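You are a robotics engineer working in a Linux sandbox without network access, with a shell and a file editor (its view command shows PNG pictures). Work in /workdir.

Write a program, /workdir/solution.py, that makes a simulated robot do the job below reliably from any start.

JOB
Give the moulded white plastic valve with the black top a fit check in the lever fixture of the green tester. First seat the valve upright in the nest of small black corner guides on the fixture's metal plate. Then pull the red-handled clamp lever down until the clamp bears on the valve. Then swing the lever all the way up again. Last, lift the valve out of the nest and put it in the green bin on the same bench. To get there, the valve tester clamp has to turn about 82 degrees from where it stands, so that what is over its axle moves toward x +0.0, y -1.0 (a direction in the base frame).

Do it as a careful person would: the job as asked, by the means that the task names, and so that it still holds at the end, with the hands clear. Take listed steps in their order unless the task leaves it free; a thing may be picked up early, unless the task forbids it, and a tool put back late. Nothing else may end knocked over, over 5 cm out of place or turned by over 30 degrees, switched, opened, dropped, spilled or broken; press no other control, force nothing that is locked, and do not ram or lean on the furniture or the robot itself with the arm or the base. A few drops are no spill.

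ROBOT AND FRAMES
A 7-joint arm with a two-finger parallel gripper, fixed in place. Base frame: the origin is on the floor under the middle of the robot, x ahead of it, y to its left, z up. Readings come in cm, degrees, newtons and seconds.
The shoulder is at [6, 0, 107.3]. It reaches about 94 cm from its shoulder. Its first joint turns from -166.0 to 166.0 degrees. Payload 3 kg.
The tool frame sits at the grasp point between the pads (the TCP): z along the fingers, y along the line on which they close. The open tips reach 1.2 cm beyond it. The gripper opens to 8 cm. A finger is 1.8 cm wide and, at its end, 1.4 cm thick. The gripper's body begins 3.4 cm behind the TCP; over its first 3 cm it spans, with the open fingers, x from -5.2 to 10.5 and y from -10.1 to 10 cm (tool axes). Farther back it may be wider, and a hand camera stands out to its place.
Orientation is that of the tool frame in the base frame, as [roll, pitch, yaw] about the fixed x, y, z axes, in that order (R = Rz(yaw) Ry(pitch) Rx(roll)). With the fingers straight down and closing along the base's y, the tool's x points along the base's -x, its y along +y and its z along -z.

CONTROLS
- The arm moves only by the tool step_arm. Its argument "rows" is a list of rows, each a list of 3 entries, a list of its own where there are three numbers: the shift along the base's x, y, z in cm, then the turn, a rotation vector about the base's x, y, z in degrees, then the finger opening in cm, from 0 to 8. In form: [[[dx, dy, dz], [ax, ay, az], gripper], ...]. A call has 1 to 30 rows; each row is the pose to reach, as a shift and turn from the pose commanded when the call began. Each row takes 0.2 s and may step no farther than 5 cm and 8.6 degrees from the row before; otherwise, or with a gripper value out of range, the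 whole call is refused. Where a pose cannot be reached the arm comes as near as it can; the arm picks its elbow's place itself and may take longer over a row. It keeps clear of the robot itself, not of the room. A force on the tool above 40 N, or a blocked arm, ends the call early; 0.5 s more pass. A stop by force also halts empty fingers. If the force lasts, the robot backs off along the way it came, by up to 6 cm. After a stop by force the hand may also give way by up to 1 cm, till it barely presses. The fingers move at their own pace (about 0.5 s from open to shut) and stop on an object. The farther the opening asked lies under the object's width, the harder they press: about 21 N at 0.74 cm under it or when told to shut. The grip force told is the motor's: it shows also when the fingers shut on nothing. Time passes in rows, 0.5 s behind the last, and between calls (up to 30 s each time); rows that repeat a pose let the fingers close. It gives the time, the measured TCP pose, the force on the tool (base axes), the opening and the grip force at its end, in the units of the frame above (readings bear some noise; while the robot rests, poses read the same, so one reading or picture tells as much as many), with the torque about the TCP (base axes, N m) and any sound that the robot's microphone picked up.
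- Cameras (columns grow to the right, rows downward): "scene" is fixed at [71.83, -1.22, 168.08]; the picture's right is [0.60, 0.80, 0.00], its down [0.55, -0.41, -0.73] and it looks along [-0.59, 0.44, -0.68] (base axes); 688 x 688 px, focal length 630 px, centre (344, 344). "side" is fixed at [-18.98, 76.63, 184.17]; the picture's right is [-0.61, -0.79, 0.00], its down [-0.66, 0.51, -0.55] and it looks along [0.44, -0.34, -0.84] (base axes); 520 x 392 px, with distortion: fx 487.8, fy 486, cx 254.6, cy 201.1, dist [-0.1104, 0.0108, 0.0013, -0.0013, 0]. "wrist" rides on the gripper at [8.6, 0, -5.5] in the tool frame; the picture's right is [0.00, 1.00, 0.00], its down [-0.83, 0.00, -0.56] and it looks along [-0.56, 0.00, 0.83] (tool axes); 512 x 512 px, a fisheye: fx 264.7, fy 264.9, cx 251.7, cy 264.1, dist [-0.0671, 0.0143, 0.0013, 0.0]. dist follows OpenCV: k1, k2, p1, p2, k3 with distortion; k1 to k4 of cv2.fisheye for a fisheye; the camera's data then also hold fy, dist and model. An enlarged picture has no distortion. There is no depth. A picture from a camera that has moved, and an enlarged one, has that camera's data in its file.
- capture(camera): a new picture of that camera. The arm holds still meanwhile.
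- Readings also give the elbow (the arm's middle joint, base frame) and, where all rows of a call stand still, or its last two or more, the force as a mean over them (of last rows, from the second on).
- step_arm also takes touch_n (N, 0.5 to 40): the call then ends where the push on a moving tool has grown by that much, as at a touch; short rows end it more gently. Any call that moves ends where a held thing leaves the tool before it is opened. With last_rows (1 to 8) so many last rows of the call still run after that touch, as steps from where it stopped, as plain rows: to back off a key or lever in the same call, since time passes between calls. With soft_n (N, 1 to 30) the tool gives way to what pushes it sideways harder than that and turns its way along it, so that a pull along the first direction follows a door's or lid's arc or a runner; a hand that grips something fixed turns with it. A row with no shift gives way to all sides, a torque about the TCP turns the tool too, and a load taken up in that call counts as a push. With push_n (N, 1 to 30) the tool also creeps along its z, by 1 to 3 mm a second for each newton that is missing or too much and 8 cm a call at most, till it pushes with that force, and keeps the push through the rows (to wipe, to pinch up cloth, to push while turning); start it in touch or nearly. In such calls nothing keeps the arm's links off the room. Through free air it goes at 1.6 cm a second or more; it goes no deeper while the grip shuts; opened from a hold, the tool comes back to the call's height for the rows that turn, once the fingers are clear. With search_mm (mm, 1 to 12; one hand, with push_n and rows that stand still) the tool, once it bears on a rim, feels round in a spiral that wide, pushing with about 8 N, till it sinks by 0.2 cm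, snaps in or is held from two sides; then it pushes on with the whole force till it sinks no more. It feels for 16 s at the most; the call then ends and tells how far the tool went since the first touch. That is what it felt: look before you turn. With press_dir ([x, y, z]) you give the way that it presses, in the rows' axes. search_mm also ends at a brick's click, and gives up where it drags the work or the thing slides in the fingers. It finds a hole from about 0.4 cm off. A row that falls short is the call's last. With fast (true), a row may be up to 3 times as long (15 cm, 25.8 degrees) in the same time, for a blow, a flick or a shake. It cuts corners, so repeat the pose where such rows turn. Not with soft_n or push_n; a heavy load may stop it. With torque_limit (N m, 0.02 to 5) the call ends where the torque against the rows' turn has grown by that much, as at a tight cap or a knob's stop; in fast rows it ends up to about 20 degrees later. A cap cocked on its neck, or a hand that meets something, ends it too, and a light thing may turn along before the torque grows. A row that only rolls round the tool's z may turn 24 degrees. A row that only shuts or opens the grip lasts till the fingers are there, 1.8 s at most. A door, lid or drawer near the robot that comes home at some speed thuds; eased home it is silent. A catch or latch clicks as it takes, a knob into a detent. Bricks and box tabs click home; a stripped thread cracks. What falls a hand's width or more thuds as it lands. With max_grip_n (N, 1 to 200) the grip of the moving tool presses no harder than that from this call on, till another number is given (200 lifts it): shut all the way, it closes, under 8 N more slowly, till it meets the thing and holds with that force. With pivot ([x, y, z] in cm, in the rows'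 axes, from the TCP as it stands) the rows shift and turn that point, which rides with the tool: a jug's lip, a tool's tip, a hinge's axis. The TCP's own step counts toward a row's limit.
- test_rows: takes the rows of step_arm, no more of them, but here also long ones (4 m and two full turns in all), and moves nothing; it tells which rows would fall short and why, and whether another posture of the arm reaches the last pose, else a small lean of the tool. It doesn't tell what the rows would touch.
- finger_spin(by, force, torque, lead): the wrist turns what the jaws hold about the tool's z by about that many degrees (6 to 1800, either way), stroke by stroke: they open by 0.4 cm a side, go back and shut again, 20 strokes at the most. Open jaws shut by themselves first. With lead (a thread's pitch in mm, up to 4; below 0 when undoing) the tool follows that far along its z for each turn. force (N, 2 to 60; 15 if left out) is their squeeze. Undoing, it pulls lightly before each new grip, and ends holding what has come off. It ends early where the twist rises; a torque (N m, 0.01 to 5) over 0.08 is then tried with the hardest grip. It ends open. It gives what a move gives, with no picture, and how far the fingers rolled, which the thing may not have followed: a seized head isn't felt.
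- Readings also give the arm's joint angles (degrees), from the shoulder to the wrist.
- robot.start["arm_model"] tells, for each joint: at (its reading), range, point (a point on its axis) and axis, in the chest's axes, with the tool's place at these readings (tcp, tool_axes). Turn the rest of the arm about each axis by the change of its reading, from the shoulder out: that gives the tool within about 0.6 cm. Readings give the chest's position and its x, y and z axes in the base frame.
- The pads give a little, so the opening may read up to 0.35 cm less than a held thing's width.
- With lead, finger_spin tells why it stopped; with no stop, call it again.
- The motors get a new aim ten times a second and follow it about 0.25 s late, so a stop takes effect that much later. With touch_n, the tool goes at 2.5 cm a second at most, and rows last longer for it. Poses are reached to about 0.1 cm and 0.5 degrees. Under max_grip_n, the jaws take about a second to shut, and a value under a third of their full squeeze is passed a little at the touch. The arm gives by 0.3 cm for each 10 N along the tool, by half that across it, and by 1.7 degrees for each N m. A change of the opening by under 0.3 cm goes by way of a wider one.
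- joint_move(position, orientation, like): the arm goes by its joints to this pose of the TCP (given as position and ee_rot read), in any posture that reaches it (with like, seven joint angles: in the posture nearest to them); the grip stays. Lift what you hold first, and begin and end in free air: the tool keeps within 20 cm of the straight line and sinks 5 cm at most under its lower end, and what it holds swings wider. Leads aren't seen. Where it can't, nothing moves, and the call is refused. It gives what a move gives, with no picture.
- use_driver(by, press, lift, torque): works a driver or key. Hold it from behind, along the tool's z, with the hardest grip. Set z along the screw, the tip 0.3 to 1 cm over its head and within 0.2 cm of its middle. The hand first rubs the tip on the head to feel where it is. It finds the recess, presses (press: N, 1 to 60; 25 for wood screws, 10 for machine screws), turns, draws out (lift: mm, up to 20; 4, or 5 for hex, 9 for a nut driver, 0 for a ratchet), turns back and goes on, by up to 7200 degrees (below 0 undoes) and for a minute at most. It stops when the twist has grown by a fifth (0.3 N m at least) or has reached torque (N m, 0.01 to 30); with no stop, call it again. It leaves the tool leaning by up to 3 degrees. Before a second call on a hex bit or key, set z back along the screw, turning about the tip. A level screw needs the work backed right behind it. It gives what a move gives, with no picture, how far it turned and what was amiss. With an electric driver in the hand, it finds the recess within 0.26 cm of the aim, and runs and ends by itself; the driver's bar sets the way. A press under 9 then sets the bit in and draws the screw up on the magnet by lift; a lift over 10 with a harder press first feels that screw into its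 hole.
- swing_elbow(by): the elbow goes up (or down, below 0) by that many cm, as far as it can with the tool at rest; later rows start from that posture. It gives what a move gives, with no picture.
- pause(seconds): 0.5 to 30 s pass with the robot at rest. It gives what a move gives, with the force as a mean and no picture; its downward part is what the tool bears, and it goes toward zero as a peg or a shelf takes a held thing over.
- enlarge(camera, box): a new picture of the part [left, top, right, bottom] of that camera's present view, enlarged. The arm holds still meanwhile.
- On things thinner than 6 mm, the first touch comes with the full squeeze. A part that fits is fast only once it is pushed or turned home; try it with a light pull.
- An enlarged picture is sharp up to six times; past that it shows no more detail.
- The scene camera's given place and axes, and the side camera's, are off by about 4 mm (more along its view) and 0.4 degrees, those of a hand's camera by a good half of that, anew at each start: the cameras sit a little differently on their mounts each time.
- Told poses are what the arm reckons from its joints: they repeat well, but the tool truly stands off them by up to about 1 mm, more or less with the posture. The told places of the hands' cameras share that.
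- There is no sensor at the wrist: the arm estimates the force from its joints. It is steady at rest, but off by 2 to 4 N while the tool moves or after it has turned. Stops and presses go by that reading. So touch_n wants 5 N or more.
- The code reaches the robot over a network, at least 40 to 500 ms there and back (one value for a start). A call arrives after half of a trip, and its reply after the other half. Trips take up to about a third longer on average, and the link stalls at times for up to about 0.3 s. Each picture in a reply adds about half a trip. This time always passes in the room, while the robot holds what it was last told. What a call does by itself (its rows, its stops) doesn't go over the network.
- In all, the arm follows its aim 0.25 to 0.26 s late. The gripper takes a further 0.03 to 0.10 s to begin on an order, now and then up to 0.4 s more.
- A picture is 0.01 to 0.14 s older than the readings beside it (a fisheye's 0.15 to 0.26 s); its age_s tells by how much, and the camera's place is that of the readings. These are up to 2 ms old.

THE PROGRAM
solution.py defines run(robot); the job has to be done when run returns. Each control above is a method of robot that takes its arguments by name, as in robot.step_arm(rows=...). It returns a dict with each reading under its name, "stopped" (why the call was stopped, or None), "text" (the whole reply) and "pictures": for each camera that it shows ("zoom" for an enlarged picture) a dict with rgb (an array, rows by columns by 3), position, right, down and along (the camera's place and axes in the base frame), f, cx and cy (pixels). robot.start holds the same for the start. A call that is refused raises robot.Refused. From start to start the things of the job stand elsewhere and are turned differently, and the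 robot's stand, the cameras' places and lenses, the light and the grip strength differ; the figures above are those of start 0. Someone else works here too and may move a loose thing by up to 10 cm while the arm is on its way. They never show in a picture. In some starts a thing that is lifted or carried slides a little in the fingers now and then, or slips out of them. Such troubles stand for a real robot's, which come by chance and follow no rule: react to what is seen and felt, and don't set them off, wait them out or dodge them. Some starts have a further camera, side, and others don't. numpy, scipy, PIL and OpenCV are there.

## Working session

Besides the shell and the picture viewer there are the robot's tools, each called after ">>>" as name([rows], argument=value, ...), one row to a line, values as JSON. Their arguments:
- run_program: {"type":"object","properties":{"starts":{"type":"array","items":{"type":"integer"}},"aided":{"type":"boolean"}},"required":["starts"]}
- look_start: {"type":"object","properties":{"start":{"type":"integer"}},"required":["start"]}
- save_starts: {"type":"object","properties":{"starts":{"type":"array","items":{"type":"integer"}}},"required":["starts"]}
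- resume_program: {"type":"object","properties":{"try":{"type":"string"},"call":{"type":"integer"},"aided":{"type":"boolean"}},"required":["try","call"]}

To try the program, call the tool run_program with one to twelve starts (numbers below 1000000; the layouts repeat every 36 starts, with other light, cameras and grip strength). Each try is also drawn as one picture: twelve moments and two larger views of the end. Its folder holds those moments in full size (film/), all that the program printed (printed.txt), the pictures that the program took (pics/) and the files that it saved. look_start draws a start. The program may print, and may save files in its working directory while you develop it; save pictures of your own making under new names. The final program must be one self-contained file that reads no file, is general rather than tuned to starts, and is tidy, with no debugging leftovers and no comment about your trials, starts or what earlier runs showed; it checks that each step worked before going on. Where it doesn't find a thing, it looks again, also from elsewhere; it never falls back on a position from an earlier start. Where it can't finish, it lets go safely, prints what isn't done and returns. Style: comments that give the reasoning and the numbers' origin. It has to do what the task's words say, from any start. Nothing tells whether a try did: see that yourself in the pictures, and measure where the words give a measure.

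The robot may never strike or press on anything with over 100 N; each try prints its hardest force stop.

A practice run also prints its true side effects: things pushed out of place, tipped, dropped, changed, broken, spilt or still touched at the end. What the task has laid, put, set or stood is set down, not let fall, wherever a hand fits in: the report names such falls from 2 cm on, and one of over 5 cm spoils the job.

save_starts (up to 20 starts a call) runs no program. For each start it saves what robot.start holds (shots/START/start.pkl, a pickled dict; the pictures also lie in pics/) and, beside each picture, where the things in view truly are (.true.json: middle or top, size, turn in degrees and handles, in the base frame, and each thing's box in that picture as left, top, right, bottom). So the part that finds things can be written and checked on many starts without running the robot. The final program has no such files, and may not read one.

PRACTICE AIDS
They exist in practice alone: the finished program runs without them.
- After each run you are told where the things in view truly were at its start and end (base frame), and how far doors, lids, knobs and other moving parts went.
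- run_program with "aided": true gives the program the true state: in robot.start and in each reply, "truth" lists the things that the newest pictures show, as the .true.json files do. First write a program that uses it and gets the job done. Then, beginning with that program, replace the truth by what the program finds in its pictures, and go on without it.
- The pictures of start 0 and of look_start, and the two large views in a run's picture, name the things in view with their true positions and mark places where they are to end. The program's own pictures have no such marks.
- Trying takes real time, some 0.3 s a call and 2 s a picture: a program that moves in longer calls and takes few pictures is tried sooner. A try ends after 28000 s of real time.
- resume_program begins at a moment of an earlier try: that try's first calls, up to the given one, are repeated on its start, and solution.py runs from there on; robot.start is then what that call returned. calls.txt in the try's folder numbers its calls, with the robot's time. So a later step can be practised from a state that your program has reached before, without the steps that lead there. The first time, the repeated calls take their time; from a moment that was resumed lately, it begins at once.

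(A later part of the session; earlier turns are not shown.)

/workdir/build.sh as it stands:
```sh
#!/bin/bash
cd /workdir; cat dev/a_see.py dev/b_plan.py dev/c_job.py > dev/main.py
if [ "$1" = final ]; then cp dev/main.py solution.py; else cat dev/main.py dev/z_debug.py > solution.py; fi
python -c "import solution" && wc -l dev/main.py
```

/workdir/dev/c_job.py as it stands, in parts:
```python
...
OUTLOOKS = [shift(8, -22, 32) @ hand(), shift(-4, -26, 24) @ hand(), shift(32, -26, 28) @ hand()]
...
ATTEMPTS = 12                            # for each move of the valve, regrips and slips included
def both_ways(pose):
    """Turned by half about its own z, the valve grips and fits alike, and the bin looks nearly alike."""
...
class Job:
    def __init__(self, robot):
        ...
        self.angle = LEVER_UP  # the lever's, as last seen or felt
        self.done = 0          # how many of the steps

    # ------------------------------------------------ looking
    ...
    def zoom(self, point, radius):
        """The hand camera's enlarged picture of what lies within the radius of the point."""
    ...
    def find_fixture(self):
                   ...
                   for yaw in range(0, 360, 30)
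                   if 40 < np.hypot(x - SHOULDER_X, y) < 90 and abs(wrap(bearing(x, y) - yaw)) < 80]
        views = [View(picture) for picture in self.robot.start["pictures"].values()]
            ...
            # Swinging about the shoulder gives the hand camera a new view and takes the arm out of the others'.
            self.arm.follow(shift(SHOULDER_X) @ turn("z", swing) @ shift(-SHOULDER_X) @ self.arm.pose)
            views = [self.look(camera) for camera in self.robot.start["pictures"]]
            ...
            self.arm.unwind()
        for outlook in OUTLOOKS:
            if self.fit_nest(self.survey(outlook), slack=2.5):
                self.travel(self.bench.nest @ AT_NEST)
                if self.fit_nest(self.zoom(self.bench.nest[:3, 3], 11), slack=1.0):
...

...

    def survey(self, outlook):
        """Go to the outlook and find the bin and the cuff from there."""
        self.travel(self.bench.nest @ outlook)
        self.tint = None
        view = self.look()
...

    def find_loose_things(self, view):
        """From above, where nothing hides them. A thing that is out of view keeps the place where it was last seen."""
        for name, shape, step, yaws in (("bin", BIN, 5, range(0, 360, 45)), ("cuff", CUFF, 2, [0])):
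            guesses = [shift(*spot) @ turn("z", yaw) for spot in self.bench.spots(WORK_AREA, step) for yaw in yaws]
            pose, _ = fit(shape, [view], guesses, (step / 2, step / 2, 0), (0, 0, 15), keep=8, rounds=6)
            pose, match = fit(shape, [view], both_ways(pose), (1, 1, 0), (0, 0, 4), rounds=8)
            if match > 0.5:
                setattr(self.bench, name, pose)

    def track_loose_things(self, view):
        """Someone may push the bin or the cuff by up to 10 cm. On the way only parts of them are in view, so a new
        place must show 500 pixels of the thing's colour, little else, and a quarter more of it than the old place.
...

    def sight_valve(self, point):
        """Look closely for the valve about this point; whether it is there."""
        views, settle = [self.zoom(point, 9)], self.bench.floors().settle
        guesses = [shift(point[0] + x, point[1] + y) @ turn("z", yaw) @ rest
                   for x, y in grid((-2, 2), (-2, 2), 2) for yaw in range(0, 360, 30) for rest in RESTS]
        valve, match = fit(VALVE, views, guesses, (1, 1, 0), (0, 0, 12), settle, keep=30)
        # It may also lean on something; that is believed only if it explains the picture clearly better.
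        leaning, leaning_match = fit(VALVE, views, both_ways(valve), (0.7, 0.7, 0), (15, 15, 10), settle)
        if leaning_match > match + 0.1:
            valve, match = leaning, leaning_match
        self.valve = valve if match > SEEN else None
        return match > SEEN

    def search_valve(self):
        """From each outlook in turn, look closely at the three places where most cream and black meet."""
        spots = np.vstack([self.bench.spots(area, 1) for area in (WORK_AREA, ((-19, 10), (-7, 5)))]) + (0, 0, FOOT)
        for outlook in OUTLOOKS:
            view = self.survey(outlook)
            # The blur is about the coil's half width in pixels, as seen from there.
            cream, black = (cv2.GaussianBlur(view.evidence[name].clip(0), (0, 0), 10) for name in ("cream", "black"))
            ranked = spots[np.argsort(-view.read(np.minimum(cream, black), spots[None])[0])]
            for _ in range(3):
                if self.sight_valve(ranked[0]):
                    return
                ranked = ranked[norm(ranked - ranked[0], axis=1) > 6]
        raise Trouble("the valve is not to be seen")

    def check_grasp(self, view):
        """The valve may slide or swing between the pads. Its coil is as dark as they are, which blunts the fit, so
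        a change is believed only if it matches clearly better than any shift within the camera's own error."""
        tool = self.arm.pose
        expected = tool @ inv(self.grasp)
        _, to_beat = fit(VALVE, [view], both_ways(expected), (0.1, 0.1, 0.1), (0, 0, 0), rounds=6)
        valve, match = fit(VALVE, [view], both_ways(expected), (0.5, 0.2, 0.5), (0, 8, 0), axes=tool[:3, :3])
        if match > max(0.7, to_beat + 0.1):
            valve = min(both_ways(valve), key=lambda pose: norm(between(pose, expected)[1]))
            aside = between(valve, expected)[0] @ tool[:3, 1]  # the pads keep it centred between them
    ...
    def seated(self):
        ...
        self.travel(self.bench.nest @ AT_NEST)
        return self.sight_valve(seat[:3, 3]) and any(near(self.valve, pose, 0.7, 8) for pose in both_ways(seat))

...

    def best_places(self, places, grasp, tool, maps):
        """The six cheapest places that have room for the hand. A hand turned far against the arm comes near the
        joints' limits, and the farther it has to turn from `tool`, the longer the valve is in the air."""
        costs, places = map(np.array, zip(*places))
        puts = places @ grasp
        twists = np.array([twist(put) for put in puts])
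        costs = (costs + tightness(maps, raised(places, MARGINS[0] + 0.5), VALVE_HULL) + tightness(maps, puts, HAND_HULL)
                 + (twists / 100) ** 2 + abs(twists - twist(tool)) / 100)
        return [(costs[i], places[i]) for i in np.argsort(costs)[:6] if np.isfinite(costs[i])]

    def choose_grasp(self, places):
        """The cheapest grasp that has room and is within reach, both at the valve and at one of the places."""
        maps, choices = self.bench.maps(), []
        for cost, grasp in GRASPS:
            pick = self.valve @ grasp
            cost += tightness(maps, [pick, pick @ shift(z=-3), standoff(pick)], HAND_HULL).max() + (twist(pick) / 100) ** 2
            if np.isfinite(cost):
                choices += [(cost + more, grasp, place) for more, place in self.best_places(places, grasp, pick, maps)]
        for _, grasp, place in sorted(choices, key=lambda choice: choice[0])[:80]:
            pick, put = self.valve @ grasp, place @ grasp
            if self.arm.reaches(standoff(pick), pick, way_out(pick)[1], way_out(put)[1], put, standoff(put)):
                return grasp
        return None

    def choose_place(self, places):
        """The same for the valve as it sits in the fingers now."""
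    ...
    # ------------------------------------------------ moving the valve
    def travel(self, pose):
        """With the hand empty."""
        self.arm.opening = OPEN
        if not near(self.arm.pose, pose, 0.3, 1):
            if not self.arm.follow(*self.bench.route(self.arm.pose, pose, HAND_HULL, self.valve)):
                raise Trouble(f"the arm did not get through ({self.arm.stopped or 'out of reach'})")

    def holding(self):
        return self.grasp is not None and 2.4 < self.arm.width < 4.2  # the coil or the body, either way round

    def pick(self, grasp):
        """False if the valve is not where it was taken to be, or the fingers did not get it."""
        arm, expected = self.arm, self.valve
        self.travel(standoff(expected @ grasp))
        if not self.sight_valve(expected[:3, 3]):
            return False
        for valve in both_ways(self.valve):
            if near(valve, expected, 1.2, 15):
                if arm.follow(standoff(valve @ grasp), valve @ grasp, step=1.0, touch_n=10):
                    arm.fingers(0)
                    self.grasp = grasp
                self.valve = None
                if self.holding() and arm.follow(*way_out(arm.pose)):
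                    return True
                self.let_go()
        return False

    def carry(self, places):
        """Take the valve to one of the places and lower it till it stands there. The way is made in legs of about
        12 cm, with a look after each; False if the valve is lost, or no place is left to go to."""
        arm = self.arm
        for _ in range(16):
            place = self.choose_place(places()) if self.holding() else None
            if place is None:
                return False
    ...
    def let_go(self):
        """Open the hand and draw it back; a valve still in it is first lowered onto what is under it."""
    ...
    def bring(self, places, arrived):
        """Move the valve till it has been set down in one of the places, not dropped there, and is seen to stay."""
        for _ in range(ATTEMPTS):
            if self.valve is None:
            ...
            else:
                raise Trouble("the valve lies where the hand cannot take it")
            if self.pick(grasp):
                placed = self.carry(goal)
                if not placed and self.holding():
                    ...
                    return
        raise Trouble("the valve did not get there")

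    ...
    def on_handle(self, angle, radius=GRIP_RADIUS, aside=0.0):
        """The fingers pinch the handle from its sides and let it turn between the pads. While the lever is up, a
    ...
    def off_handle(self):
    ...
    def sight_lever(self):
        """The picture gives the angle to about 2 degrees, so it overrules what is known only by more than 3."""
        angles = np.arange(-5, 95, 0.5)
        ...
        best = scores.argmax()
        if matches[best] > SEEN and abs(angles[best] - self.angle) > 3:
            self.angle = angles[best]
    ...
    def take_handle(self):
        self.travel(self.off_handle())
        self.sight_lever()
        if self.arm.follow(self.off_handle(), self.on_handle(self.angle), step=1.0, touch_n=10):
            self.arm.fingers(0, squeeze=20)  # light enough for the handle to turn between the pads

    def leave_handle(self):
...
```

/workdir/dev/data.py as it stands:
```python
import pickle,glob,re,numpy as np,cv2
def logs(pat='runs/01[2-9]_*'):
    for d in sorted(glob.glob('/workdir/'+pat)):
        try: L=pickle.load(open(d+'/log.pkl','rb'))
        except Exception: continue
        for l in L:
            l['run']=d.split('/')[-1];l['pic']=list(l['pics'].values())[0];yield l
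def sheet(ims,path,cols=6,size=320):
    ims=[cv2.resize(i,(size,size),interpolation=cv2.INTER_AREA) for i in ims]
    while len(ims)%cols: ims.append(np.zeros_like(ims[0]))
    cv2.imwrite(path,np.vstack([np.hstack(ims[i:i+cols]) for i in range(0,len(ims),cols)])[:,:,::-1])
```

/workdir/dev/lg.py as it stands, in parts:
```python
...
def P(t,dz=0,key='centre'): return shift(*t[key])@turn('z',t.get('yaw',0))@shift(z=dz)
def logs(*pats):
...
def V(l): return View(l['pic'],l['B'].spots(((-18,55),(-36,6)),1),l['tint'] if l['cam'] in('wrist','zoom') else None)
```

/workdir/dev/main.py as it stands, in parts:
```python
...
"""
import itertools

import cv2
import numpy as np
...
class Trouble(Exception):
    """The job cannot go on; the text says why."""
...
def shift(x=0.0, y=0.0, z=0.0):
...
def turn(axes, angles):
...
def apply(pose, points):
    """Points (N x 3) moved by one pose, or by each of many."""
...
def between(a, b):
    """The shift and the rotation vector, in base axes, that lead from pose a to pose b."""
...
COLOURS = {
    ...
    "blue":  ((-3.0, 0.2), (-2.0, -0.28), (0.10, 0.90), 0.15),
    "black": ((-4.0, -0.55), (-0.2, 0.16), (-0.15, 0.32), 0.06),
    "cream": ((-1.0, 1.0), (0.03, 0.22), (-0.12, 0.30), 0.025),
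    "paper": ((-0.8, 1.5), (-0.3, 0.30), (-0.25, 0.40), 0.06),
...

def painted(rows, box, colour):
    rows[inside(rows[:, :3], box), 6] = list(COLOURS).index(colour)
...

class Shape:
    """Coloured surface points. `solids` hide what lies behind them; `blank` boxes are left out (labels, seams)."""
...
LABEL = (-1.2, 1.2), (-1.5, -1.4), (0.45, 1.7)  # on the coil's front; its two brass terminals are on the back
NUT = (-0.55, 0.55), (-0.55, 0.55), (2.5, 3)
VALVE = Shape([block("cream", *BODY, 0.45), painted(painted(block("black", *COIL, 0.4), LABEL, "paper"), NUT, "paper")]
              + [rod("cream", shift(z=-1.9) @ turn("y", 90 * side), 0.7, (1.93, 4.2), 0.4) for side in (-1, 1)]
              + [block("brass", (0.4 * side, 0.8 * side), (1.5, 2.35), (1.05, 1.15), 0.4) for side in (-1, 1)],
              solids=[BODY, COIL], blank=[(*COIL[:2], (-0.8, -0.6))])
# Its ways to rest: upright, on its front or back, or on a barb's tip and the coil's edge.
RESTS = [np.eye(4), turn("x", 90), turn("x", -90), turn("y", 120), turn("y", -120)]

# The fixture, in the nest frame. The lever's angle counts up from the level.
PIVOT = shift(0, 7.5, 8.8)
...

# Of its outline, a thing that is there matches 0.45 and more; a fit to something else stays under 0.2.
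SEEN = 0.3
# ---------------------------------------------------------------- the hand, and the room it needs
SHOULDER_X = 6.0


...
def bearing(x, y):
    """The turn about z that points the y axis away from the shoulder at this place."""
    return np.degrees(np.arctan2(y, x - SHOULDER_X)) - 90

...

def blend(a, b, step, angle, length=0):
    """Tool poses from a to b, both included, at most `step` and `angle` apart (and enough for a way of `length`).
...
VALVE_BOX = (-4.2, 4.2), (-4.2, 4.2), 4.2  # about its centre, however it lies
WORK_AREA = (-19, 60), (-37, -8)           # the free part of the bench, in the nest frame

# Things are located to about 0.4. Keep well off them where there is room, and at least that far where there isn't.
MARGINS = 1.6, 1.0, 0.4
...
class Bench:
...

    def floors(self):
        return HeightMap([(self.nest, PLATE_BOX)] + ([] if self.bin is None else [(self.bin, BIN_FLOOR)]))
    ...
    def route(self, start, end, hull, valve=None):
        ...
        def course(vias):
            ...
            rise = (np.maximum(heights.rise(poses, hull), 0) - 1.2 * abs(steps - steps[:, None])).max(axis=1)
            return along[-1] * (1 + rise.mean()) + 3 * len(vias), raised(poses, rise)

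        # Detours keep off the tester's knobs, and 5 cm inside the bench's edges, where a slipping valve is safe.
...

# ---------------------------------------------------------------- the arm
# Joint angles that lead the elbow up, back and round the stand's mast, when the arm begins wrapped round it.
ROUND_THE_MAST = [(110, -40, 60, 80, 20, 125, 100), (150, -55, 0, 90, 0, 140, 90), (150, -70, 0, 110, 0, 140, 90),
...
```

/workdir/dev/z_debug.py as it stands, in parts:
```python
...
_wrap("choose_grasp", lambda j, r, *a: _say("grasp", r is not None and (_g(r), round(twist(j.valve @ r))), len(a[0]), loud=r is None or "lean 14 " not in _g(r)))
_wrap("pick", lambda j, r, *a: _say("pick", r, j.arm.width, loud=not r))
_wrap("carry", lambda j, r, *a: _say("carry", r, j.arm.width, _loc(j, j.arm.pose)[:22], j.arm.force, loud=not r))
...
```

View /workdir/o.png

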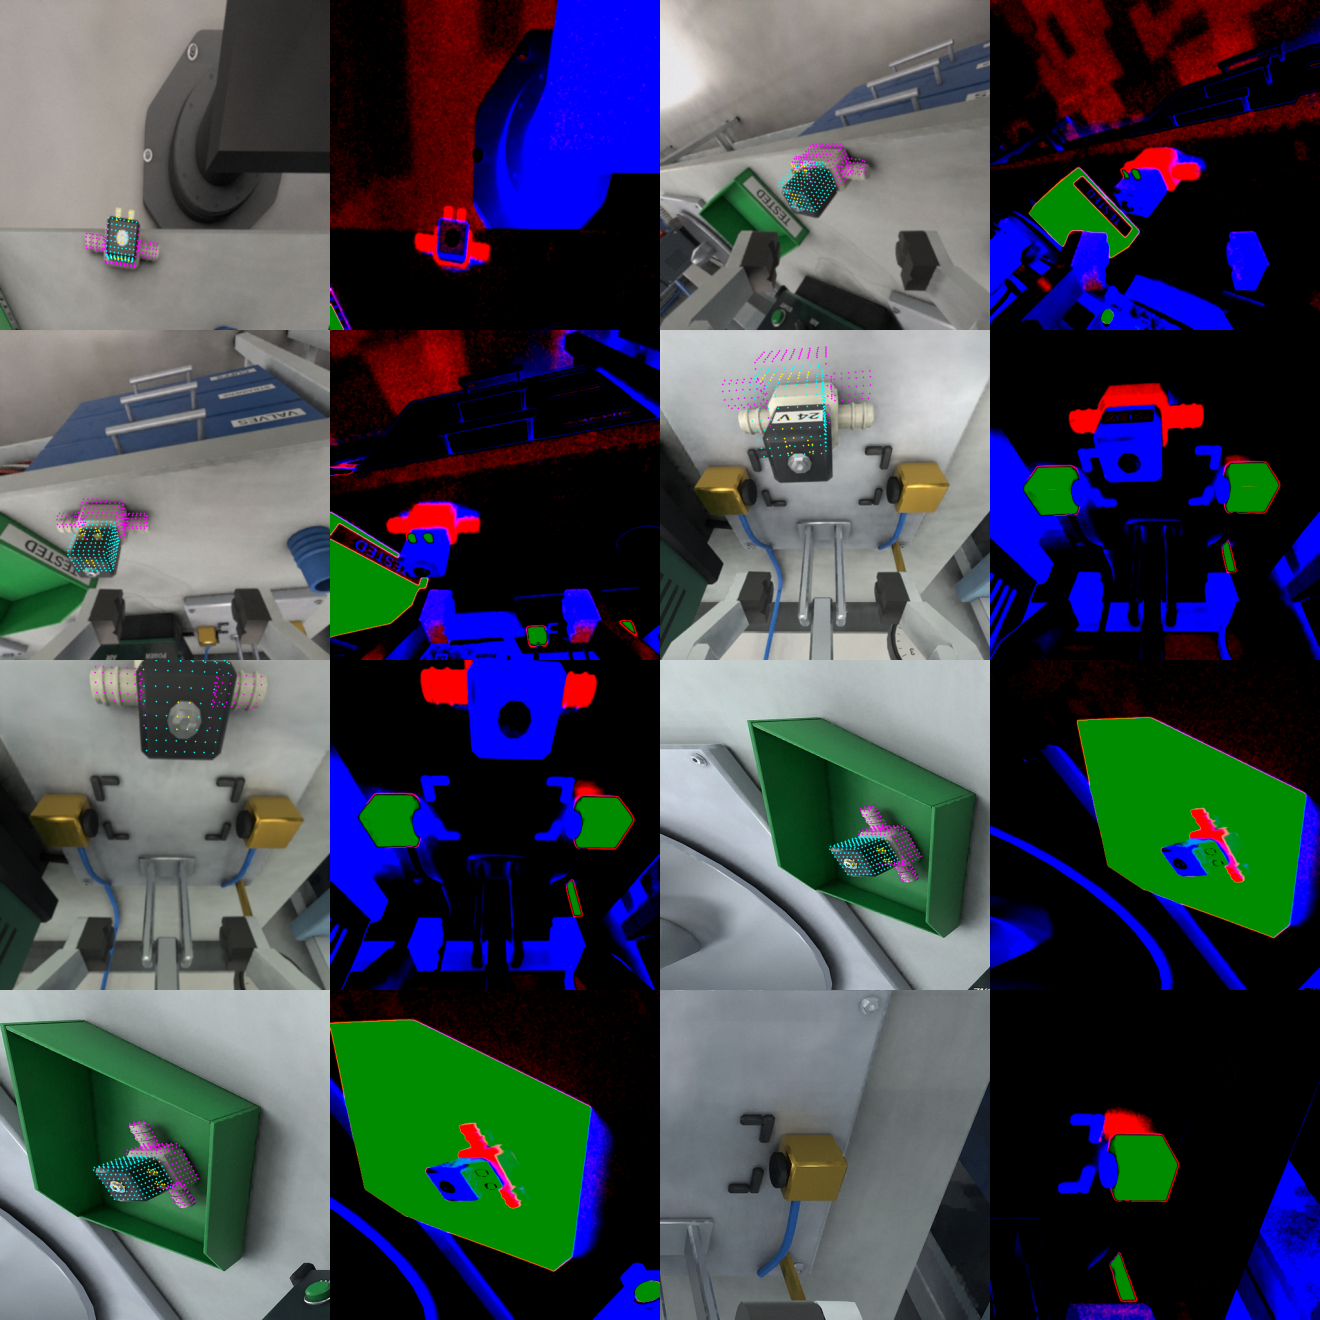

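```bash
cd /workdir && head -16 runs/019_start14/calls.txt | cut -c1-150; python - <<'E'
import pickle
s=pickle.load(open('shots/14/start.pkl','rb'));print(s['arm_model']['range']); print(s['arm_model']['point']); print(s['arm_model']['at'], s['arm_model']['tcp'])
E
cat > dev/e14.py <<'E'
from lg import *
rows={}
for l in logs('018*','019*'):
    if l['tag']!='sight_valve': continue
    t=l['T']['solenoid valve']
    if t['tilt']>2: continue
    v=V(l);G=P(t)
    G,q=fit(VALVE,[v],both_ways(G),(.3,.3,0),(0,0,2),rounds=5)
    u,w=v.project(G[:3,3][None])
    if not(30<u[0]<v.width-30 and 30<w[0]<v.height-30): continue
    rgb=cv2.GaussianBlur(l['pic']['rgb'].astype(np.float32),(0,0),1.0);r,g,b=cv2.split(np.log(rgb+8))
    tones=np.dstack([(r+g+b)/3,.4*r+.6*g-b,g-r,rgb.max(2)])
    gr=v.read(tones,l['B'].spots(((-18,55),(-36,6)),1)[None])[0];gr=gr[inside(gr,GREY)]
    if len(gr)<30: gr=tones[::4,::4].reshape(-1,4);gr=gr[inside(gr,GREY)]
    tones=tones[...,:3]-np.r_[np.median(gr[:,0]),v.tint].astype(np.float32)
    eye=inv(G)[:3]@np.r_[v.position,1];S=VALVE;n=S.normals/norm(S.normals,axis=1)[:,None];d=eye-S.points;c=(d*n).sum(1)/norm(d,axis=1)
    x=v.read(tones,apply(G,S.points)[None])[0]
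    inbin=norm((inv(P(l['T']['parts bin']))@G)[:2,3])<6
    top=(S.colours==5)&(n[:,2]>.9)&(c>.3);side=(S.colours==5)&(abs(n[:,2])<.1)&(c>.3);cr=(S.colours==6)&(c>.3)&(abs(S.points[:,0])>2)
    f=lambda m:np.median(x[m],axis=0) if m.sum()>3 else np.full(3,np.nan)
    if q<.6 or inbin: print(l['run'],round(l['clock']),'bin'*int(inbin),'q %.2f'%q,f(top),f(side),f(cr))
E
cd dev; python e14.py
```

```text
1 2.6 s test_rows
2 7.8 s step_arm
3 9.7 s step_arm
4 9.8 s capture
5 15.5 s step_arm
6 15.6 s enlarge
7 20.8 s step_arm
8 20.9 s capture
9 21.8 s enlarge
10 23.1 s test_rows
11 28.1 s step_arm
12 29.2 s step_arm
13 29.3 s enlarge
14 32.6 s step_arm
15 33.5 s step_arm
16 34.9 s step_arm
[[-164.0, 164.0], [-99.0, 99.0], [-164.0, 164.0], [6.0, 174.0], [-164.0, 164.0], [-33.0, 179.0], [-209.0, 119.0]]
[[6.0, 0.0, 0.0], [6.0, 0.0, 0.0], [6.41, -3.64, 31.39], [5.39, 4.49, 32.34], [0.95, 39.8, 48.96], [0.95, 39.8, 48.96], [-0.15, 48.53, 38.25]]
[96.49, -6.66, 0.66, 83.76, 0.06, 102.92, 97.19] [-0.14, 48.52, 28.25]
018_start21 209 bin q 0.69 [-0.72 -0.02  0.  ] [nan nan nan] [-0.14  0.09 -0.  ]
018_start33 169 bin q 0.68 [-0.97 -0.05  0.03] [-1.34  0.09  0.17] [-0.46  0.09  0.06]
018_start4 188 bin q 0.85 [-0.77 -0.05  0.02] [nan nan nan] [-0.14  0.09 -0.  ]
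018_start71 232 bin q 0.69 [-0.96 -0.04  0.02] [-1.35  0.1   0.21] [-0.24  0.11  0.01]
019_start1 164  q 0.30 [-0.98 -0.07  0.02] [ 0.19  0.05 -0.02] [ 0.06  0.06 -0.02]
019_start1 227 bin q 0.51 [-0.91 -0.05  0.02] [-1.55  0.09  0.23] [-0.52  0.13  0.01]
019_start10 175 bin q 0.49 [-0.97 -0.06  0.02] [-1.73  0.14  0.23] [-0.35  0.1   0.03]
019_start11 21  q 0.48 [-0.6   0.01 -0.03] [nan nan nan] [ 0.01  0.07 -0.03]
019_start11 56  q 0.49 [-0.62  0.01 -0.03] [nan nan nan] [-0.02  0.07 -0.03]
019_start14 191  q 0.60 [-0.68 -0.02 -0.01] [nan nan nan] [-0.1   0.06 -0.02]
019_start15 175 bin q 0.70 [-0.73 -0.04  0.  ] [-1.43  0.09  0.29] [-0.19  0.09  0.  ]
019_start16 174 bin q 0.72 [-0.82 -0.05  0.02] [nan nan nan] [-0.11  0.09 -0.01]
019_start25 189 bin q 0.67 [-0.93 -0.06  0.02] [-1.36  0.11  0.17] [-0.22  0.1   0.01]
019_start26 204 bin q 0.18 [-0.84 -0.04  0.01] [-2.04  0.17  0.3 ] [-0.44  0.12  0.1 ]
019_start26 204 bin q 0.15 [-0.79 -0.04  0.02] [-2.02  0.17  0.33] [-0.41  0.12  0.1 ]
019_start26 225 bin q 0.43 [-0.8  -0.05  0.02] [-1.35  0.11  0.19] [-0.37  0.12  0.04]
019_start3 220 bin q 0.53 [-0.99 -0.07  0.03] [-1.54  0.1   0.21] [-0.56  0.11  0.05]
019_start7 182 bin q 0.50 [-0.99 -0.06  0.03] [-1.44  0.1   0.21] [-0.41  0.09  0.05]
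019_start8 29  q 0.57 [-0.5   0.01 -0.02] [-0.91  0.02 -0.02] [ 0.17  0.09 -0.04]
019_start8 220 bin q 0.40 [-0.87 -0.03  0.  ] [-1.56  0.17  0.16] [-0.37  0.1   0.03]
019_start9 225 bin q 0.61 [-0.83 -0.04  0.01] [-1.33  0.1   0.19] [-0.32  0.12  0.02]
```

```bash
cd /workdir && cp solution.py /tmp/keep.py && cat dev/main.py > solution.py && cat >> solution.py <<'E'

def run(robot):
    np.set_printoptions(precision=1, suppress=True)
    arm = Arm(robot); S = arm.pose; P = S @ shift(z=7)
    def test(tag):
        for st in (30, 1):
            print(tag, st, arm.joints.round(), robot.test_rows(rows=arm.rows(arm.path([P], st, 60))).get("would fall short"))
    test("as is")
    r = robot.swing_elbow(by=20); print(r["text"][:300]); arm.note(r); print(r["elbow"]); test("up")
    ok = arm.follow(S @ shift(z=3), step=1.0); print(ok, arm.joints.round(), between(arm.pose, S @ shift(z=3))[0])
    ok = arm.follow(P, step=1.0, touch_n=10); print(ok, arm.joints.round(), between(arm.pose, P)[0])
    arm.follow(S); print(arm.joints.round())
    r = robot.swing_elbow(by=-10); arm.note(r); print(r["elbow"]); test("down")
    r = robot.swing_elbow(by=40); arm.note(r); print(r["elbow"]); test("up")
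E
```

```text
(no output)
```

>>> resume_program(try="019_start14", call=13)

```text
start 14: the program ran to its end; ended at 37 s after 14 calls; force stops 0; side effects: none; picture: runs/020_start14/film.png
truly, at the start (base frame, cm): solenoid valve middle [17.3, 29.1, 88.3], turned 15.0 degrees; valve tester nest top [20.0, 63.0, 87.0], turned 0.0 degrees; valve tester clamp middle [20.0, 69.5, 106.8], turned to 85.0 degrees (shut -3.0, open 85.0); parts bin middle [56.3, 43.6, 88.0], turned 57.0 degrees
truly, at the end (base frame, cm): solenoid valve middle [17.3, 29.1, 88.3], turned 15.0 degrees; valve tester nest top [20.0, 63.0, 87.0], turned 0.0 degrees; valve tester clamp middle [20.0, 69.5, 106.8], turned to 85.0 degrees (shut -3.0, open 85.0); parts bin middle [56.3, 43.6, 88.0], turned 57.0 degrees; hose cuff middle [6.0, 34.6, 87.7], turned 90.0 degrees; valve tester power switch middle [36.7, 54.9, 95.0], turned to 90.0 degrees (shut 0.0, open 90.0); valve tester left sealing cup middle [13.0, 63.0, 88.7], slid to -0.0 (shut 0.0, open 2.6); valve bench top drawer middle [31.0, 47.3, 67.3], slid to 0.0 (shut 0.0, open 38.2); valve tester air dial middle [44.5, 54.9, 95.0], turned to 0.0 degrees (shut 0.0, open 120.0); valve tester start button middle [52.3, 55.4, 95.0], slid to -0.0 (shut 0.0, open 0.4)
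truly, parts that move: valve tester clamp turns from -3 (shut) to 85 (open) degrees: 85 at the start, 85 to 85 on the way, 85 at the end; valve tester power switch turns from 0 (shut) to 90 (open) degrees: 90 at the start, 90 to 90 on the way, 90 at the end; valve tester air dial turns from 0 (shut) to 120 (open) degrees: 0 at the start, 0 to 0 on the way, 0 at the end; valve tester left sealing cup slides from 0 (shut) to 26 (open) mm: -0 at the start, -0 to -0 on the way, -0 at the end; valve tester start button slides from 0 (shut) to 4 (open) mm: -0 at the start, -0 to -0 on the way, -0 at the end; valve bench top drawer slides from 0 (shut) to 382 (open) mm: 0 at the start, 0 to 0 on the way, 0 at the end
as is 30 [107. -67. -60. 174. -56.  56.  -5.] row 1 (row 1: the arm would meet the robot's body; short by 5.5 cm and 0.0 degrees; another posture of the arm reaches the last pose)
as is 1 [107. -67. -60. 174. -56.  56.  -5.] row 2, 3, 4, 5, 6, 7 (row 2: the arm would meet the robot's body; short by 0.5 cm and 0.0 degrees; another posture of the arm reaches the last pose)
clock: 30.6
position: [17.5, 27.39, 96.59]
ee_rot: [-179.9, 13.8, -73.9]
contact_force: [-0.2, 1.3, 4.1]
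wrist_torque: [-0.4, -0.16, -0.17]
width: 5.2
grip_force: 0.1
joint angles: [106.5, -65.5, -59.1, 173.7, -55.5, 55.1, -6.0]
elbow: [20.51, -23.9, 124.31]
out of reach, approached as far as the ar
[20.51, -23.9, 124.31]
up 30 [106. -66. -59. 174. -56.  55.  -6.] row 1 (row 1: the arm would meet the robot's body; short by 5.5 cm and 0.0 degrees; another posture of the arm reaches the last pose)
up 1 [106. -66. -59. 174. -56.  55.  -6.] row 2, 3, 4, 5, 6, 7 (row 2: the arm would meet the robot's body; short by 0.5 cm and 0.0 degrees; another posture of the arm reaches the last pose)
False [109. -64. -63. 174. -60.  54.  -4.] [-0.1  0.4 -1.5]
False [109. -64. -63. 174. -60.  54.  -4.] [-0.4  1.3 -5.3]
[108. -67. -60. 174. -57.  57.  -5.]
[23.3, -24.49, 120.3]
down 30 [111. -72. -64. 173. -62.  62.  -2.] row 1 (row 1: the arm would meet the robot's body; short by 6.8 cm and 0.0 degrees; another posture of the arm reaches the last pose)
down 1 [111. -72. -64. 173. -62.  62.  -2.] row 1, 2, 3, 4, 5, 6, 7 (row 1: the arm would meet the robot's body; short by 0.9 cm and 0.0 degrees; another posture of the arm reaches the last pose)
[20.83, -23.99, 123.8]
up 30 [107. -66. -60. 174. -56.  56.  -5.] row 1 (row 1: the arm would meet the robot's body; short by 5.7 cm and 0.0 degrees; another posture of the arm reaches the last pose)
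up 1 [107. -66. -60. 174. -56.  56.  -5.] row 2, 3, 4, 5, 6, 7 (row 2: the arm would meet the robot's body; short by 0.6 cm and 0.0 degrees; another posture of the arm reaches the last pose)
```

```bash
cd /workdir && cp dev/main.py /tmp/main_old.py && python - <<'E'
def sub(path, old, new):
    s=open(path).read(); assert s.count(old)==1,(path,old,s.count(old)); open(path,'w').write(s.replace(old,new))
def cut(path, a, b, new):
    s=open(path).read(); i=s.index(a); j=s.index(b,i); open(path,'w').write(s[:i]+new+s[j:])
A,B,C='dev/a_see.py','dev/b_plan.py','dev/c_job.py'
sub(A,'''    "black": ((-4.0, -0.55), (-0.2, 0.16), (-0.15, 0.32), 0.06),
''','''    "black": ((-4.0, -0.55), (-0.2, 0.26), (-0.15, 0.42), 0.06),  # in the bin it takes on some green
    "gloss": ((-4.0, -0.35), (-0.2, 0.16), (-0.15, 0.32), 0.06),  # black that mirrors the ceiling
''')
sub(A,'''NUT = (-0.55, 0.55), (-0.55, 0.55), (2.5, 3)
VALVE = Shape([block("cream", *BODY, 0.45), painted(painted(block("black", *COIL, 0.4), LABEL, "paper"), NUT, "paper")]
''','''TOP = *COIL[:2], (2.7, 3)
NUT = (-0.55, 0.55), (-0.55, 0.55), (2.7, 3)
VALVE = Shape([block("cream", *BODY, 0.45), painted(block("black", *COIL, 0.4), gloss=[TOP], paper=[LABEL, NUT])]
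''')
cut(A,'def painted','class Shape','''def painted(rows, **boxes):
    """The surface points within the boxes get the colour that these are named by."""
    for colour in boxes:
        for box in boxes[colour]:
            rows[inside(rows[:, :3], box), 6] = list(COLOURS).index(colour)
    return rows


''')
cut(A,'# Its ways to rest','# The fixture, in','''# Its ways to rest: upright, on its front or back, or on a barb's tip and the coil's edge; each turned all round.
RESTS = np.array([turn("z", yaw) @ turn(axis, tilt) for yaw in range(0, 360, 30)
                  for axis, tilt in (("x", 0), ("x", 90), ("x", -90), ("y", 120), ("y", -120))])

''')
sub(B,'''SHOULDER_X = 6.0
''','''SHOULDER = np.array([6.0, 0.0, 107.3])
''')
sub(B,'np.arctan2(y, x - SHOULDER_X)','np.arctan2(y, x - SHOULDER[0])')
sub(B,'''def blend(''','''def cramp(tools):
    """How much nearer than 36 the wrist, 20.7 behind the TCP, is to the shoulder. From there on the arm eases its
    folded elbow by swinging it aside, toward the stand's mast; at about 29 the elbow folds no farther."""
    return np.maximum(36 - norm((tools @ shift(z=-20.7))[..., :3, 3] - SHOULDER, axis=-1), 0)


def blend(''')
sub(B,'''WORK_AREA = (-19, 60), (-37, -8)           # the free part of the bench, in the nest frame
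''','''WORK_AREA = (-19, 60), (-37, -8)           # the free part of the bench, in the nest frame
VALVE_AREA = WORK_AREA[0], (-37, 5)        # the same with the plate
''')
sub(B,'''    def floors(self):''','''    def confine(self, poses, area):
        """Each pose shifted to the nearest place in the area. Beyond the bench's edges lie a cream floor, a black
        stand and a blue cabinet, which would pass for the things that are sought."""
        places = (inv(self.nest) @ poses)[:, :2, 3]
        return moved(poses, (np.clip(places, *np.transpose(area)) - places) @ self.nest[:3, :2].T)

    def floors(self):''')
sub(B,'''            return along[-1] * (1 + rise.mean()) + 3 * len(vias), raised(poses, rise)
''','''            poses = raised(poses, rise)
            return along[-1] * (1 + rise.mean() + (cramp(poses) ** 2).mean() / 10) + 3 * len(vias), poses
''')
sub(C,'np.hypot(x - SHOULDER_X, y)','np.hypot(x - SHOULDER[0], y)')
sub(C,'shift(SHOULDER_X) @ turn("z", swing) @ shift(-SHOULDER_X)','shift(*SHOULDER) @ turn("z", swing) @ shift(*-SHOULDER)')
cut(C,'    def find_loose_things','    def track_loose_things','''    def find_loose_things(self, view):
        """From above, where little hides them. One that is much out of view keeps the place where it was last seen."""
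        settle = partial(self.bench.confine, area=WORK_AREA)
        for name, shape, step, yaws in (("bin", BIN, 5, range(0, 360, 45)), ("cuff", CUFF, 2, [0])):
            guesses = [shift(*spot) @ turn("z", yaw) for spot in self.bench.spots(WORK_AREA, step) for yaw in yaws]
            pose, _ = fit(shape, [view], guesses, (step / 2, step / 2, 0), (0, 0, 15), settle, keep=8, rounds=6)
            pose, match = fit(shape, [view], both_ways(pose), (1, 1, 0), (0, 0, 4), settle, rounds=8)
            if match > (SEEN if getattr(self.bench, name) is None else 0.65):
                setattr(self.bench, name, pose)

''')
cut(C,'    def sight_valve','    def check_grasp','''    def sight_valve(self, point):
        """Look closely for the valve within 10 cm of this point, as far as someone may push it; how well it matches."""
        views, floors = [self.zoom(point, 10)], self.bench.floors()

        def settle(poses):
            return floors.settle(self.bench.confine(poses, VALVE_AREA))

        guesses = np.vstack([shift(point[0] + x, point[1] + y) @ RESTS for x, y in grid((-10, 10), (-10, 10), 2)])
        valve, match = fit(VALVE, views, guesses, (1, 1, 0), (0, 0, 12), settle, keep=40)
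        # It may also lean on something; that is believed only if it explains the picture clearly better.
        leaning, leaning_match = fit(VALVE, views, both_ways(valve), (0.7, 0.7, 0), (15, 15, 10), settle)
        if leaning_match > match + 0.1:
            valve, match = leaning, leaning_match
        self.valve = valve if match > SEEN else None
        return match

    def search_valve(self):
        """From each outlook in turn, look closely at the three places where most cream and black meet. A poor match
        serves only if no good one turns up."""
        spots, found = self.bench.spots(VALVE_AREA, 1) + (0, 0, FOOT), []
        spots = spots[~inside(apply(inv(self.bench.nest), spots)[:, :2], ((10, 60), (-10, 5)))]  # the tester is black
        for outlook in self.outlooks(self.arm.pose):
            view = self.survey(outlook)
            # The blur is about the coil's half width in pixels, as seen from there.
            cream, black = (cv2.GaussianBlur(view.evidence[name].clip(0), (0, 0), 10) for name in ("cream", "gloss"))
            ranked = spots[np.argsort(-view.read(np.minimum(cream, black), spots[None])[0])]
            for _ in range(3):
                found.append((self.sight_valve(ranked[0]), self.valve))
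                if found[-1][0] > 0.5:
                    return
                ranked = ranked[norm(ranked - ranked[0], axis=1) > 8]
        _, self.valve = max(found, key=lambda item: item[0])
        if self.valve is None:
            raise Trouble("the valve is not to be seen")

''')
sub(C,'''    def survey(self, outlook):
        """Go to the outlook and find the bin and the cuff from there."""
        self.travel(self.bench.nest @ outlook)
''','''    def outlooks(self, pose):
        """The nearest to this pose first."""
        return sorted(OUTLOOKS, key=lambda outlook: norm(between(pose, self.bench.nest @ outlook)[0][:2]))

    def survey(self, outlook):
        """Go to the outlook and find the bin and the cuff from there."""
        self.travel(self.bench.nest @ outlook)
''')
sub(C,'''        return self.sight_valve(seat[:3, 3]) and any(near(self.valve, pose, 0.7, 8) for pose in both_ways(seat))''',
'''        return self.sight_valve(seat[:3, 3]) > SEEN and any(near(self.valve, pose, 0.7, 8) for pose in both_ways(seat))''')
sub(A,'import itertools\n','import itertools\nfrom functools import partial\n')
cut(C,'    def best_places','    def choose_place','''    def best_places(self, places, grasp, tool, maps):
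        """The six cheapest places that have room for the hand. The farther the hand has to turn from `tool`, the
        longer the valve is in the air."""
        choices = []
        for cost, place in places:
            cost += tightness(maps, raised(place, MARGINS[0] + 0.5), VALVE_HULL) + effort(maps, place @ grasp)
            choices.append((cost + abs(twist(place @ grasp) - twist(tool)) / 100, place))
        return cheapest(choices, 6)

    def choose_grasp(self, places):
        """The cheapest grasp that has room and is within reach, both at the valve and at one of the places."""
        maps, choices = self.bench.maps(), []
        for cost, grasp in GRASPS:
            pick = self.valve @ grasp
            cost += effort(maps, pick)
            if np.isfinite(cost) and not any(near(pick, pose, 2, 10) for pose in self.barred):
                choices += [(cost + more, grasp, place) for more, place in self.best_places(places, grasp, pick, maps)]
        for _, grasp, place in cheapest(choices, 80):
            pick, put = self.valve @ grasp, place @ grasp
            if self.arm.reaches(standoff(pick), pick, way_out(pick)[1], way_out(put)[1], put, standoff(put)):
                return grasp
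        return None

''')
sub(B,'''# ---------------------------------------------------------------- the arm
''','''def effort(maps, tool):
    """The cost of a tool pose at the valve, with the way in to it: for lack of room, and for nearing the limits of
    the last joint and the elbow."""
    poses = np.array([tool, tool @ shift(z=-3), standoff(tool)])
    fold = cramp(poses).max()
    return tightness(maps, poses, HAND_HULL).max() + (twist(tool) / 100) ** 2 + (fold ** 2 / 12 if fold < 6 else np.inf)


def cheapest(choices, count):
    """Choices are tuples that begin with their cost."""
    return sorted((choice for choice in choices if np.isfinite(choice[0])), key=lambda choice: choice[0])[:count]


# ---------------------------------------------------------------- the arm
''')
cut(C,'    def travel','    def holding','''    def travel(self, pose):
        """With the hand empty; False if the arm fell short."""
        arm = self.arm
        arm.opening = OPEN
        if near(arm.pose, pose, 0.3, 1) or arm.follow(*self.bench.route(arm.pose, pose, HAND_HULL, self.valve)):
            return True
        if arm.stopped:
            raise Trouble(f"something is in the arm's way ({arm.stopped})")
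        return False

''')
cut(C,'    def pick','    def carry','''    def pick(self, grasp):
        """False if the valve is not where it was taken to be, or the fingers did not get it."""
        arm, expected = self.arm, self.valve
        if self.travel(standoff(expected @ grasp)):
            self.sight_valve(expected[:3, 3])
            if self.valve is None:
                return False
            valve = min(both_ways(self.valve), key=lambda pose: norm(between(pose, expected)[1]))
            if not near(valve, expected, 1.2, 15):
                return False
            if arm.follow(standoff(valve @ grasp), valve @ grasp, step=1.0, touch_n=10):
                arm.fingers(0)
                self.grasp = grasp
            self.valve = None
            if self.holding() and arm.follow(*way_out(arm.pose)):
                return True
            had_it = self.grasp is not None
            self.let_go()
            if had_it:
                return False
        self.barred.append(expected @ grasp)
        return False

''')
sub(C,'''        self.done = 0          # how many of the steps
''','''        self.barred = []       # tool poses that the arm has failed to get to
        self.done = 0          # how many of the steps
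''')
sub(C,'''            else:
                raise Trouble("the valve lies where the hand cannot take it")
            if self.pick(grasp):''','''            if grasp is None:  # it may have been seen wrongly, so look again from the other side
                self.travel(self.bench.nest @ self.outlooks(self.valve)[attempt % 2])
                self.sight_valve(self.valve[:3, 3])
            elif self.pick(grasp):''')
sub(C,'for _ in range(ATTEMPTS):','for attempt in range(ATTEMPTS):')
sub(C,'raise Trouble("the valve did not get there")','raise Trouble("the hand cannot take the valve, or cannot get it to its place")')
sub(C,'''        self.travel(self.off_handle())
        self.sight_lever()
        if self.arm.follow(self.off_handle(), self.on_handle(self.angle), step=1.0, touch_n=10):
            self.arm.fingers(0, squeeze=20)  # light enough for the handle to turn between the pads
''','''        if self.travel(self.off_handle()):
            self.sight_lever()
            if self.arm.follow(self.off_handle(), self.on_handle(self.angle), step=1.0, touch_n=10):
                self.arm.fingers(0, squeeze=20)  # light enough for the handle to turn between the pads
''')
sub(C,'"""The picture gives the angle to about 2 degrees, so it overrules what is known only by more than 3."""','"""The cameras\' errors come to 5 degrees of the lever, so they overrule what is known only by more than 7."""')
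sub(C,'abs(angles[best] - self.angle) > 3:','abs(angles[best] - self.angle) > 7:')
sub(C,'''        for outlook in OUTLOOKS:
            self.survey(outlook)
            if self.bench.bin is not None:''','''        for outlook in OUTLOOKS if self.bench.bin is None else self.outlooks(self.bench.bin):
            self.survey(outlook)
            if self.bench.bin is not None:''')
E
./build.sh; cat > dev/e15.py <<'E'
from lg import *
import importlib.util
sp=importlib.util.spec_from_file_location('old','/tmp/main_old.py');O=importlib.util.module_from_spec(sp);sp.loader.exec_module(O)
rng=np.random.default_rng(0);R=[]
for l in logs(*sys.argv[1:]):
    if l['tag']!='sight_valve' or (l['run']=='019_start14' and l['clock']>50): continue
    t=l['T']['solenoid valve'];G=P(t);v=V(l)
    # where the zoom was aimed
    d=v.axes[2] if l['cam']=='zoom' else None
    u=np.array([(v.width/2-v.lens['cx'])/v.lens['f'],(v.height/2-v.lens['cy'])/v.lens['f'],1])@v.axes
    aim=v.position+u*(t['centre'][2]-v.position[2])/u[2];off=norm(aim-t['centre'])
    out=[]
    for mod in(O,M):
        j=mod.Job.__new__(mod.Job);j.bench=mod.Bench(l['B'].nest);j.bench.bin=l['B'].bin
        vv=mod.View(l['pic'],l['B'].spots(((-18,55),(-36,6)),1),l['tint']);j.zoom=lambda p,r:vv
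        t0=time.time();j.sight_valve(np.array(t['centre'])+np.r_[rng.normal(size=2)*.7,0] if off<6 else aim);t0=time.time()-t0
        if j.valve is None: out+=[0,99,99,99];continue
        q=mod.agreement(mod.VALVE,[vv],[j.valve])[1,0]
        out+=[q,norm(j.valve[:3,3]-t['centre']),abs(wrap(2*(np.degrees(np.arctan2(j.valve[1,0],j.valve[0,0]))-t['yaw']))/2),abs(np.degrees(np.arccos(j.valve[2,2].clip(-1,1)))-t['tilt'])]
    R.append(out)
    if out[4]<.55 or out[5]>.9 or out[6]>6 or out[7]>5: print(l['run'],round(l['clock']),'off %.0f'%off,'tilt',t['tilt'],np.array(out))
R=np.array(R);ok=(R[:,1]<2)&(R[:,5]<2);print(len(R),ok.sum(),R[ok].mean(0),t0)
E
cd dev; (timeout 570 python e15.py '016*' '018*' '019_start1' '019_start10' '019_start11' > /tmp/a.txt &  timeout 570 python e15.py '019_start1[4-9]' '019_start[2-9]*' > /tmp/b.txt; wait); cat /tmp/a.txt /tmp/b.txt
```

```text
1029 dev/main.py
018_start4 188 off 3 tilt 0 [ 0.85  0.29  0.    0.    0.   99.   99.   99.  ]
018_start71 232 off 13 tilt 0 [ 0 99 99 99  0 99 99 99]
019_start1 164 off 7 tilt 0 [ 0.33  1.65 34.74  0.    0.72  1.83  0.41  0.  ]
019_start11 64 off 8 tilt 0 [ 0.61  0.83 34.51 42.99  0.86  1.03  2.62  0.  ]
62 56 [0.75 0.42 2.11 0.77 0.81 0.43 0.98 0.01] 2.017371892929077
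019_start15 19 off 5 tilt 0 [ 0.91  0.34  0.27  0.    0.   99.   99.   99.  ]
019_start26 204 off 5 tilt 0 [ 0.   99.   99.   99.    0.33  0.35  2.33  0.  ]
019_start26 204 off 3 tilt 0 [ 0.   99.   99.   99.    0.32  0.33  1.92  0.  ]
019_start26 204 off 60 tilt 0 [ 0 99 99 99  0 99 99 99]
019_start26 212 off 11 tilt 0 [ 0 99 99 99  0 99 99 99]
019_start26 212 off 53 tilt 0 [ 0 99 99 99  0 99 99 99]
019_start26 212 off 42 tilt 0 [  0.    99.    99.    99.     0.42  32.45  71.35 120.  ]
019_start26 225 off 3 tilt 0 [0.43 0.12 0.77 0.   0.52 0.09 0.77 0.  ]
019_start3 22 off 15 tilt 0 [  0.37  16.51  53.62 120.     0.    99.    99.    99.  ]
019_start8 220 off 3 tilt 0 [ 0.4   0.35  0.42  0.    0.3  13.29 64.66 90.  ]
64 53 [0.76 0.3  1.16 0.   0.81 0.31 1.2  0.  ] 2.2193593978881836
```

```bash
cd /workdir && cat > dev/ed.py <<'E'
A,B,C,Z='/workdir/dev/a_see.py','/workdir/dev/b_plan.py','/workdir/dev/c_job.py','/workdir/dev/z_debug.py'
def sub(path, old, new):
    s=open(path).read(); assert s.count(old)==1,(path,old,s.count(old)); open(path,'w').write(s.replace(old,new))
def cut(path, a, b, new):
    s=open(path).read(); i=s.index(a); j=s.index(b,i); open(path,'w').write(s[:i]+new+s[j:])
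E
cd dev; python - <<'E'
from ed import *
cut(C,'    def sight_valve','        # It may also lean','''    def sight_valve(self, point):
        """Look closely for the valve about this point; how well it matches."""
        views, floors = [self.zoom(point, 9)], self.bench.floors()

        def settle(poses):
            return floors.settle(self.bench.confine(poses, VALVE_AREA))

        # A valve that is not where it was expected draws the fit toward it; the search then starts anew from there.
        for _ in range(3):
            guesses = np.vstack([shift(point[0] + x, point[1] + y) @ RESTS for x, y in grid((-2, 2), (-2, 2), 2)])
            valve, match = fit(VALVE, views, guesses, (1, 1, 0), (0, 0, 12), settle, keep=30)
            if norm(valve[:2, 3] - point[:2]) < 2:
                break
            point = valve[:3, 3]
''')
E
../build.sh; (timeout 570 python e15.py '016*' '018*' '019_start1' '019_start10' '019_start11' > /tmp/a.txt &  timeout 570 python e15.py '019_start1[4-9]' '019_start[2-9]*' > /tmp/b.txt; wait); cat /tmp/a.txt /tmp/b.txt
```

```text
1034 dev/main.py
018_start21 56 off 13 tilt 0 [ 0.53  5.37 55.87 52.91  0.49  0.36 89.33  0.  ]
018_start33 169 off 13 tilt 0 [ 0 99 99 99  0 99 99 99]
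018_start71 232 off 13 tilt 0 [ 0 99 99 99  0 99 99 99]
019_start1 164 off 7 tilt 0 [ 0.33  1.65 34.74  0.    0.72  1.84  0.32  0.  ]
019_start10 58 off 1 tilt 0 [0.7  0.87 2.97 0.   0.74 0.9  2.87 0.  ]
019_start11 64 off 8 tilt 0 [ 0.61  0.83 34.51 42.99  0.86  1.02  2.7   0.  ]
62 57 [0.76 0.42 2.07 0.75 0.82 0.43 0.92 0.  ] 1.6038198471069336
019_start26 204 off 5 tilt 0 [ 0.   99.   99.   99.    0.33  0.35  2.37  0.  ]
019_start26 204 off 3 tilt 0 [ 0.   99.   99.   99.    0.32  0.34  1.9   0.  ]
019_start26 204 off 60 tilt 0 [ 0 99 99 99  0 99 99 99]
019_start26 212 off 11 tilt 0 [ 0 99 99 99  0 99 99 99]
019_start26 212 off 53 tilt 0 [ 0 99 99 99  0 99 99 99]
019_start26 212 off 42 tilt 0 [ 0.   99.   99.   99.    0.36 43.6  19.49  0.  ]
019_start26 225 off 3 tilt 0 [0.43 0.12 0.77 0.   0.52 0.09 0.75 0.  ]
019_start8 220 off 3 tilt 0 [0.4  0.35 0.42 0.   0.52 0.36 0.07 0.  ]
019_start9 139 off 8 tilt 0 [  0.    99.    99.    99.     0.32  14.05  35.49 120.  ]
019_start9 225 off 11 tilt 0 [ 0 99 99 99  0 99 99 99]
64 55 [0.76 0.3  1.13 0.   0.81 0.31 1.16 0.  ] 1.5390419960021973
```

```bash
cd /workdir/dev; python - <<'E'
from ed import *
sub(A,"# Of its outline, a thing that is there matches 0.45 and more; a fit to something else stays under 0.2.","# A thing in plain view has a quality of 0.5 and more; a fit to something else seldom passes 0.3.")
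sub(Z,'''_wrap("pick", lambda j, r, *a: _say("pick", r, j.arm.width, loud=not r))''','''_wrap("pick", lambda j, r, *a: _say("pick", r, j.arm.width, j.arm.joints.round(), cramp(j.arm.pose), loud=not r))''')
E
../build.sh
```

```text
1034 dev/main.py
```

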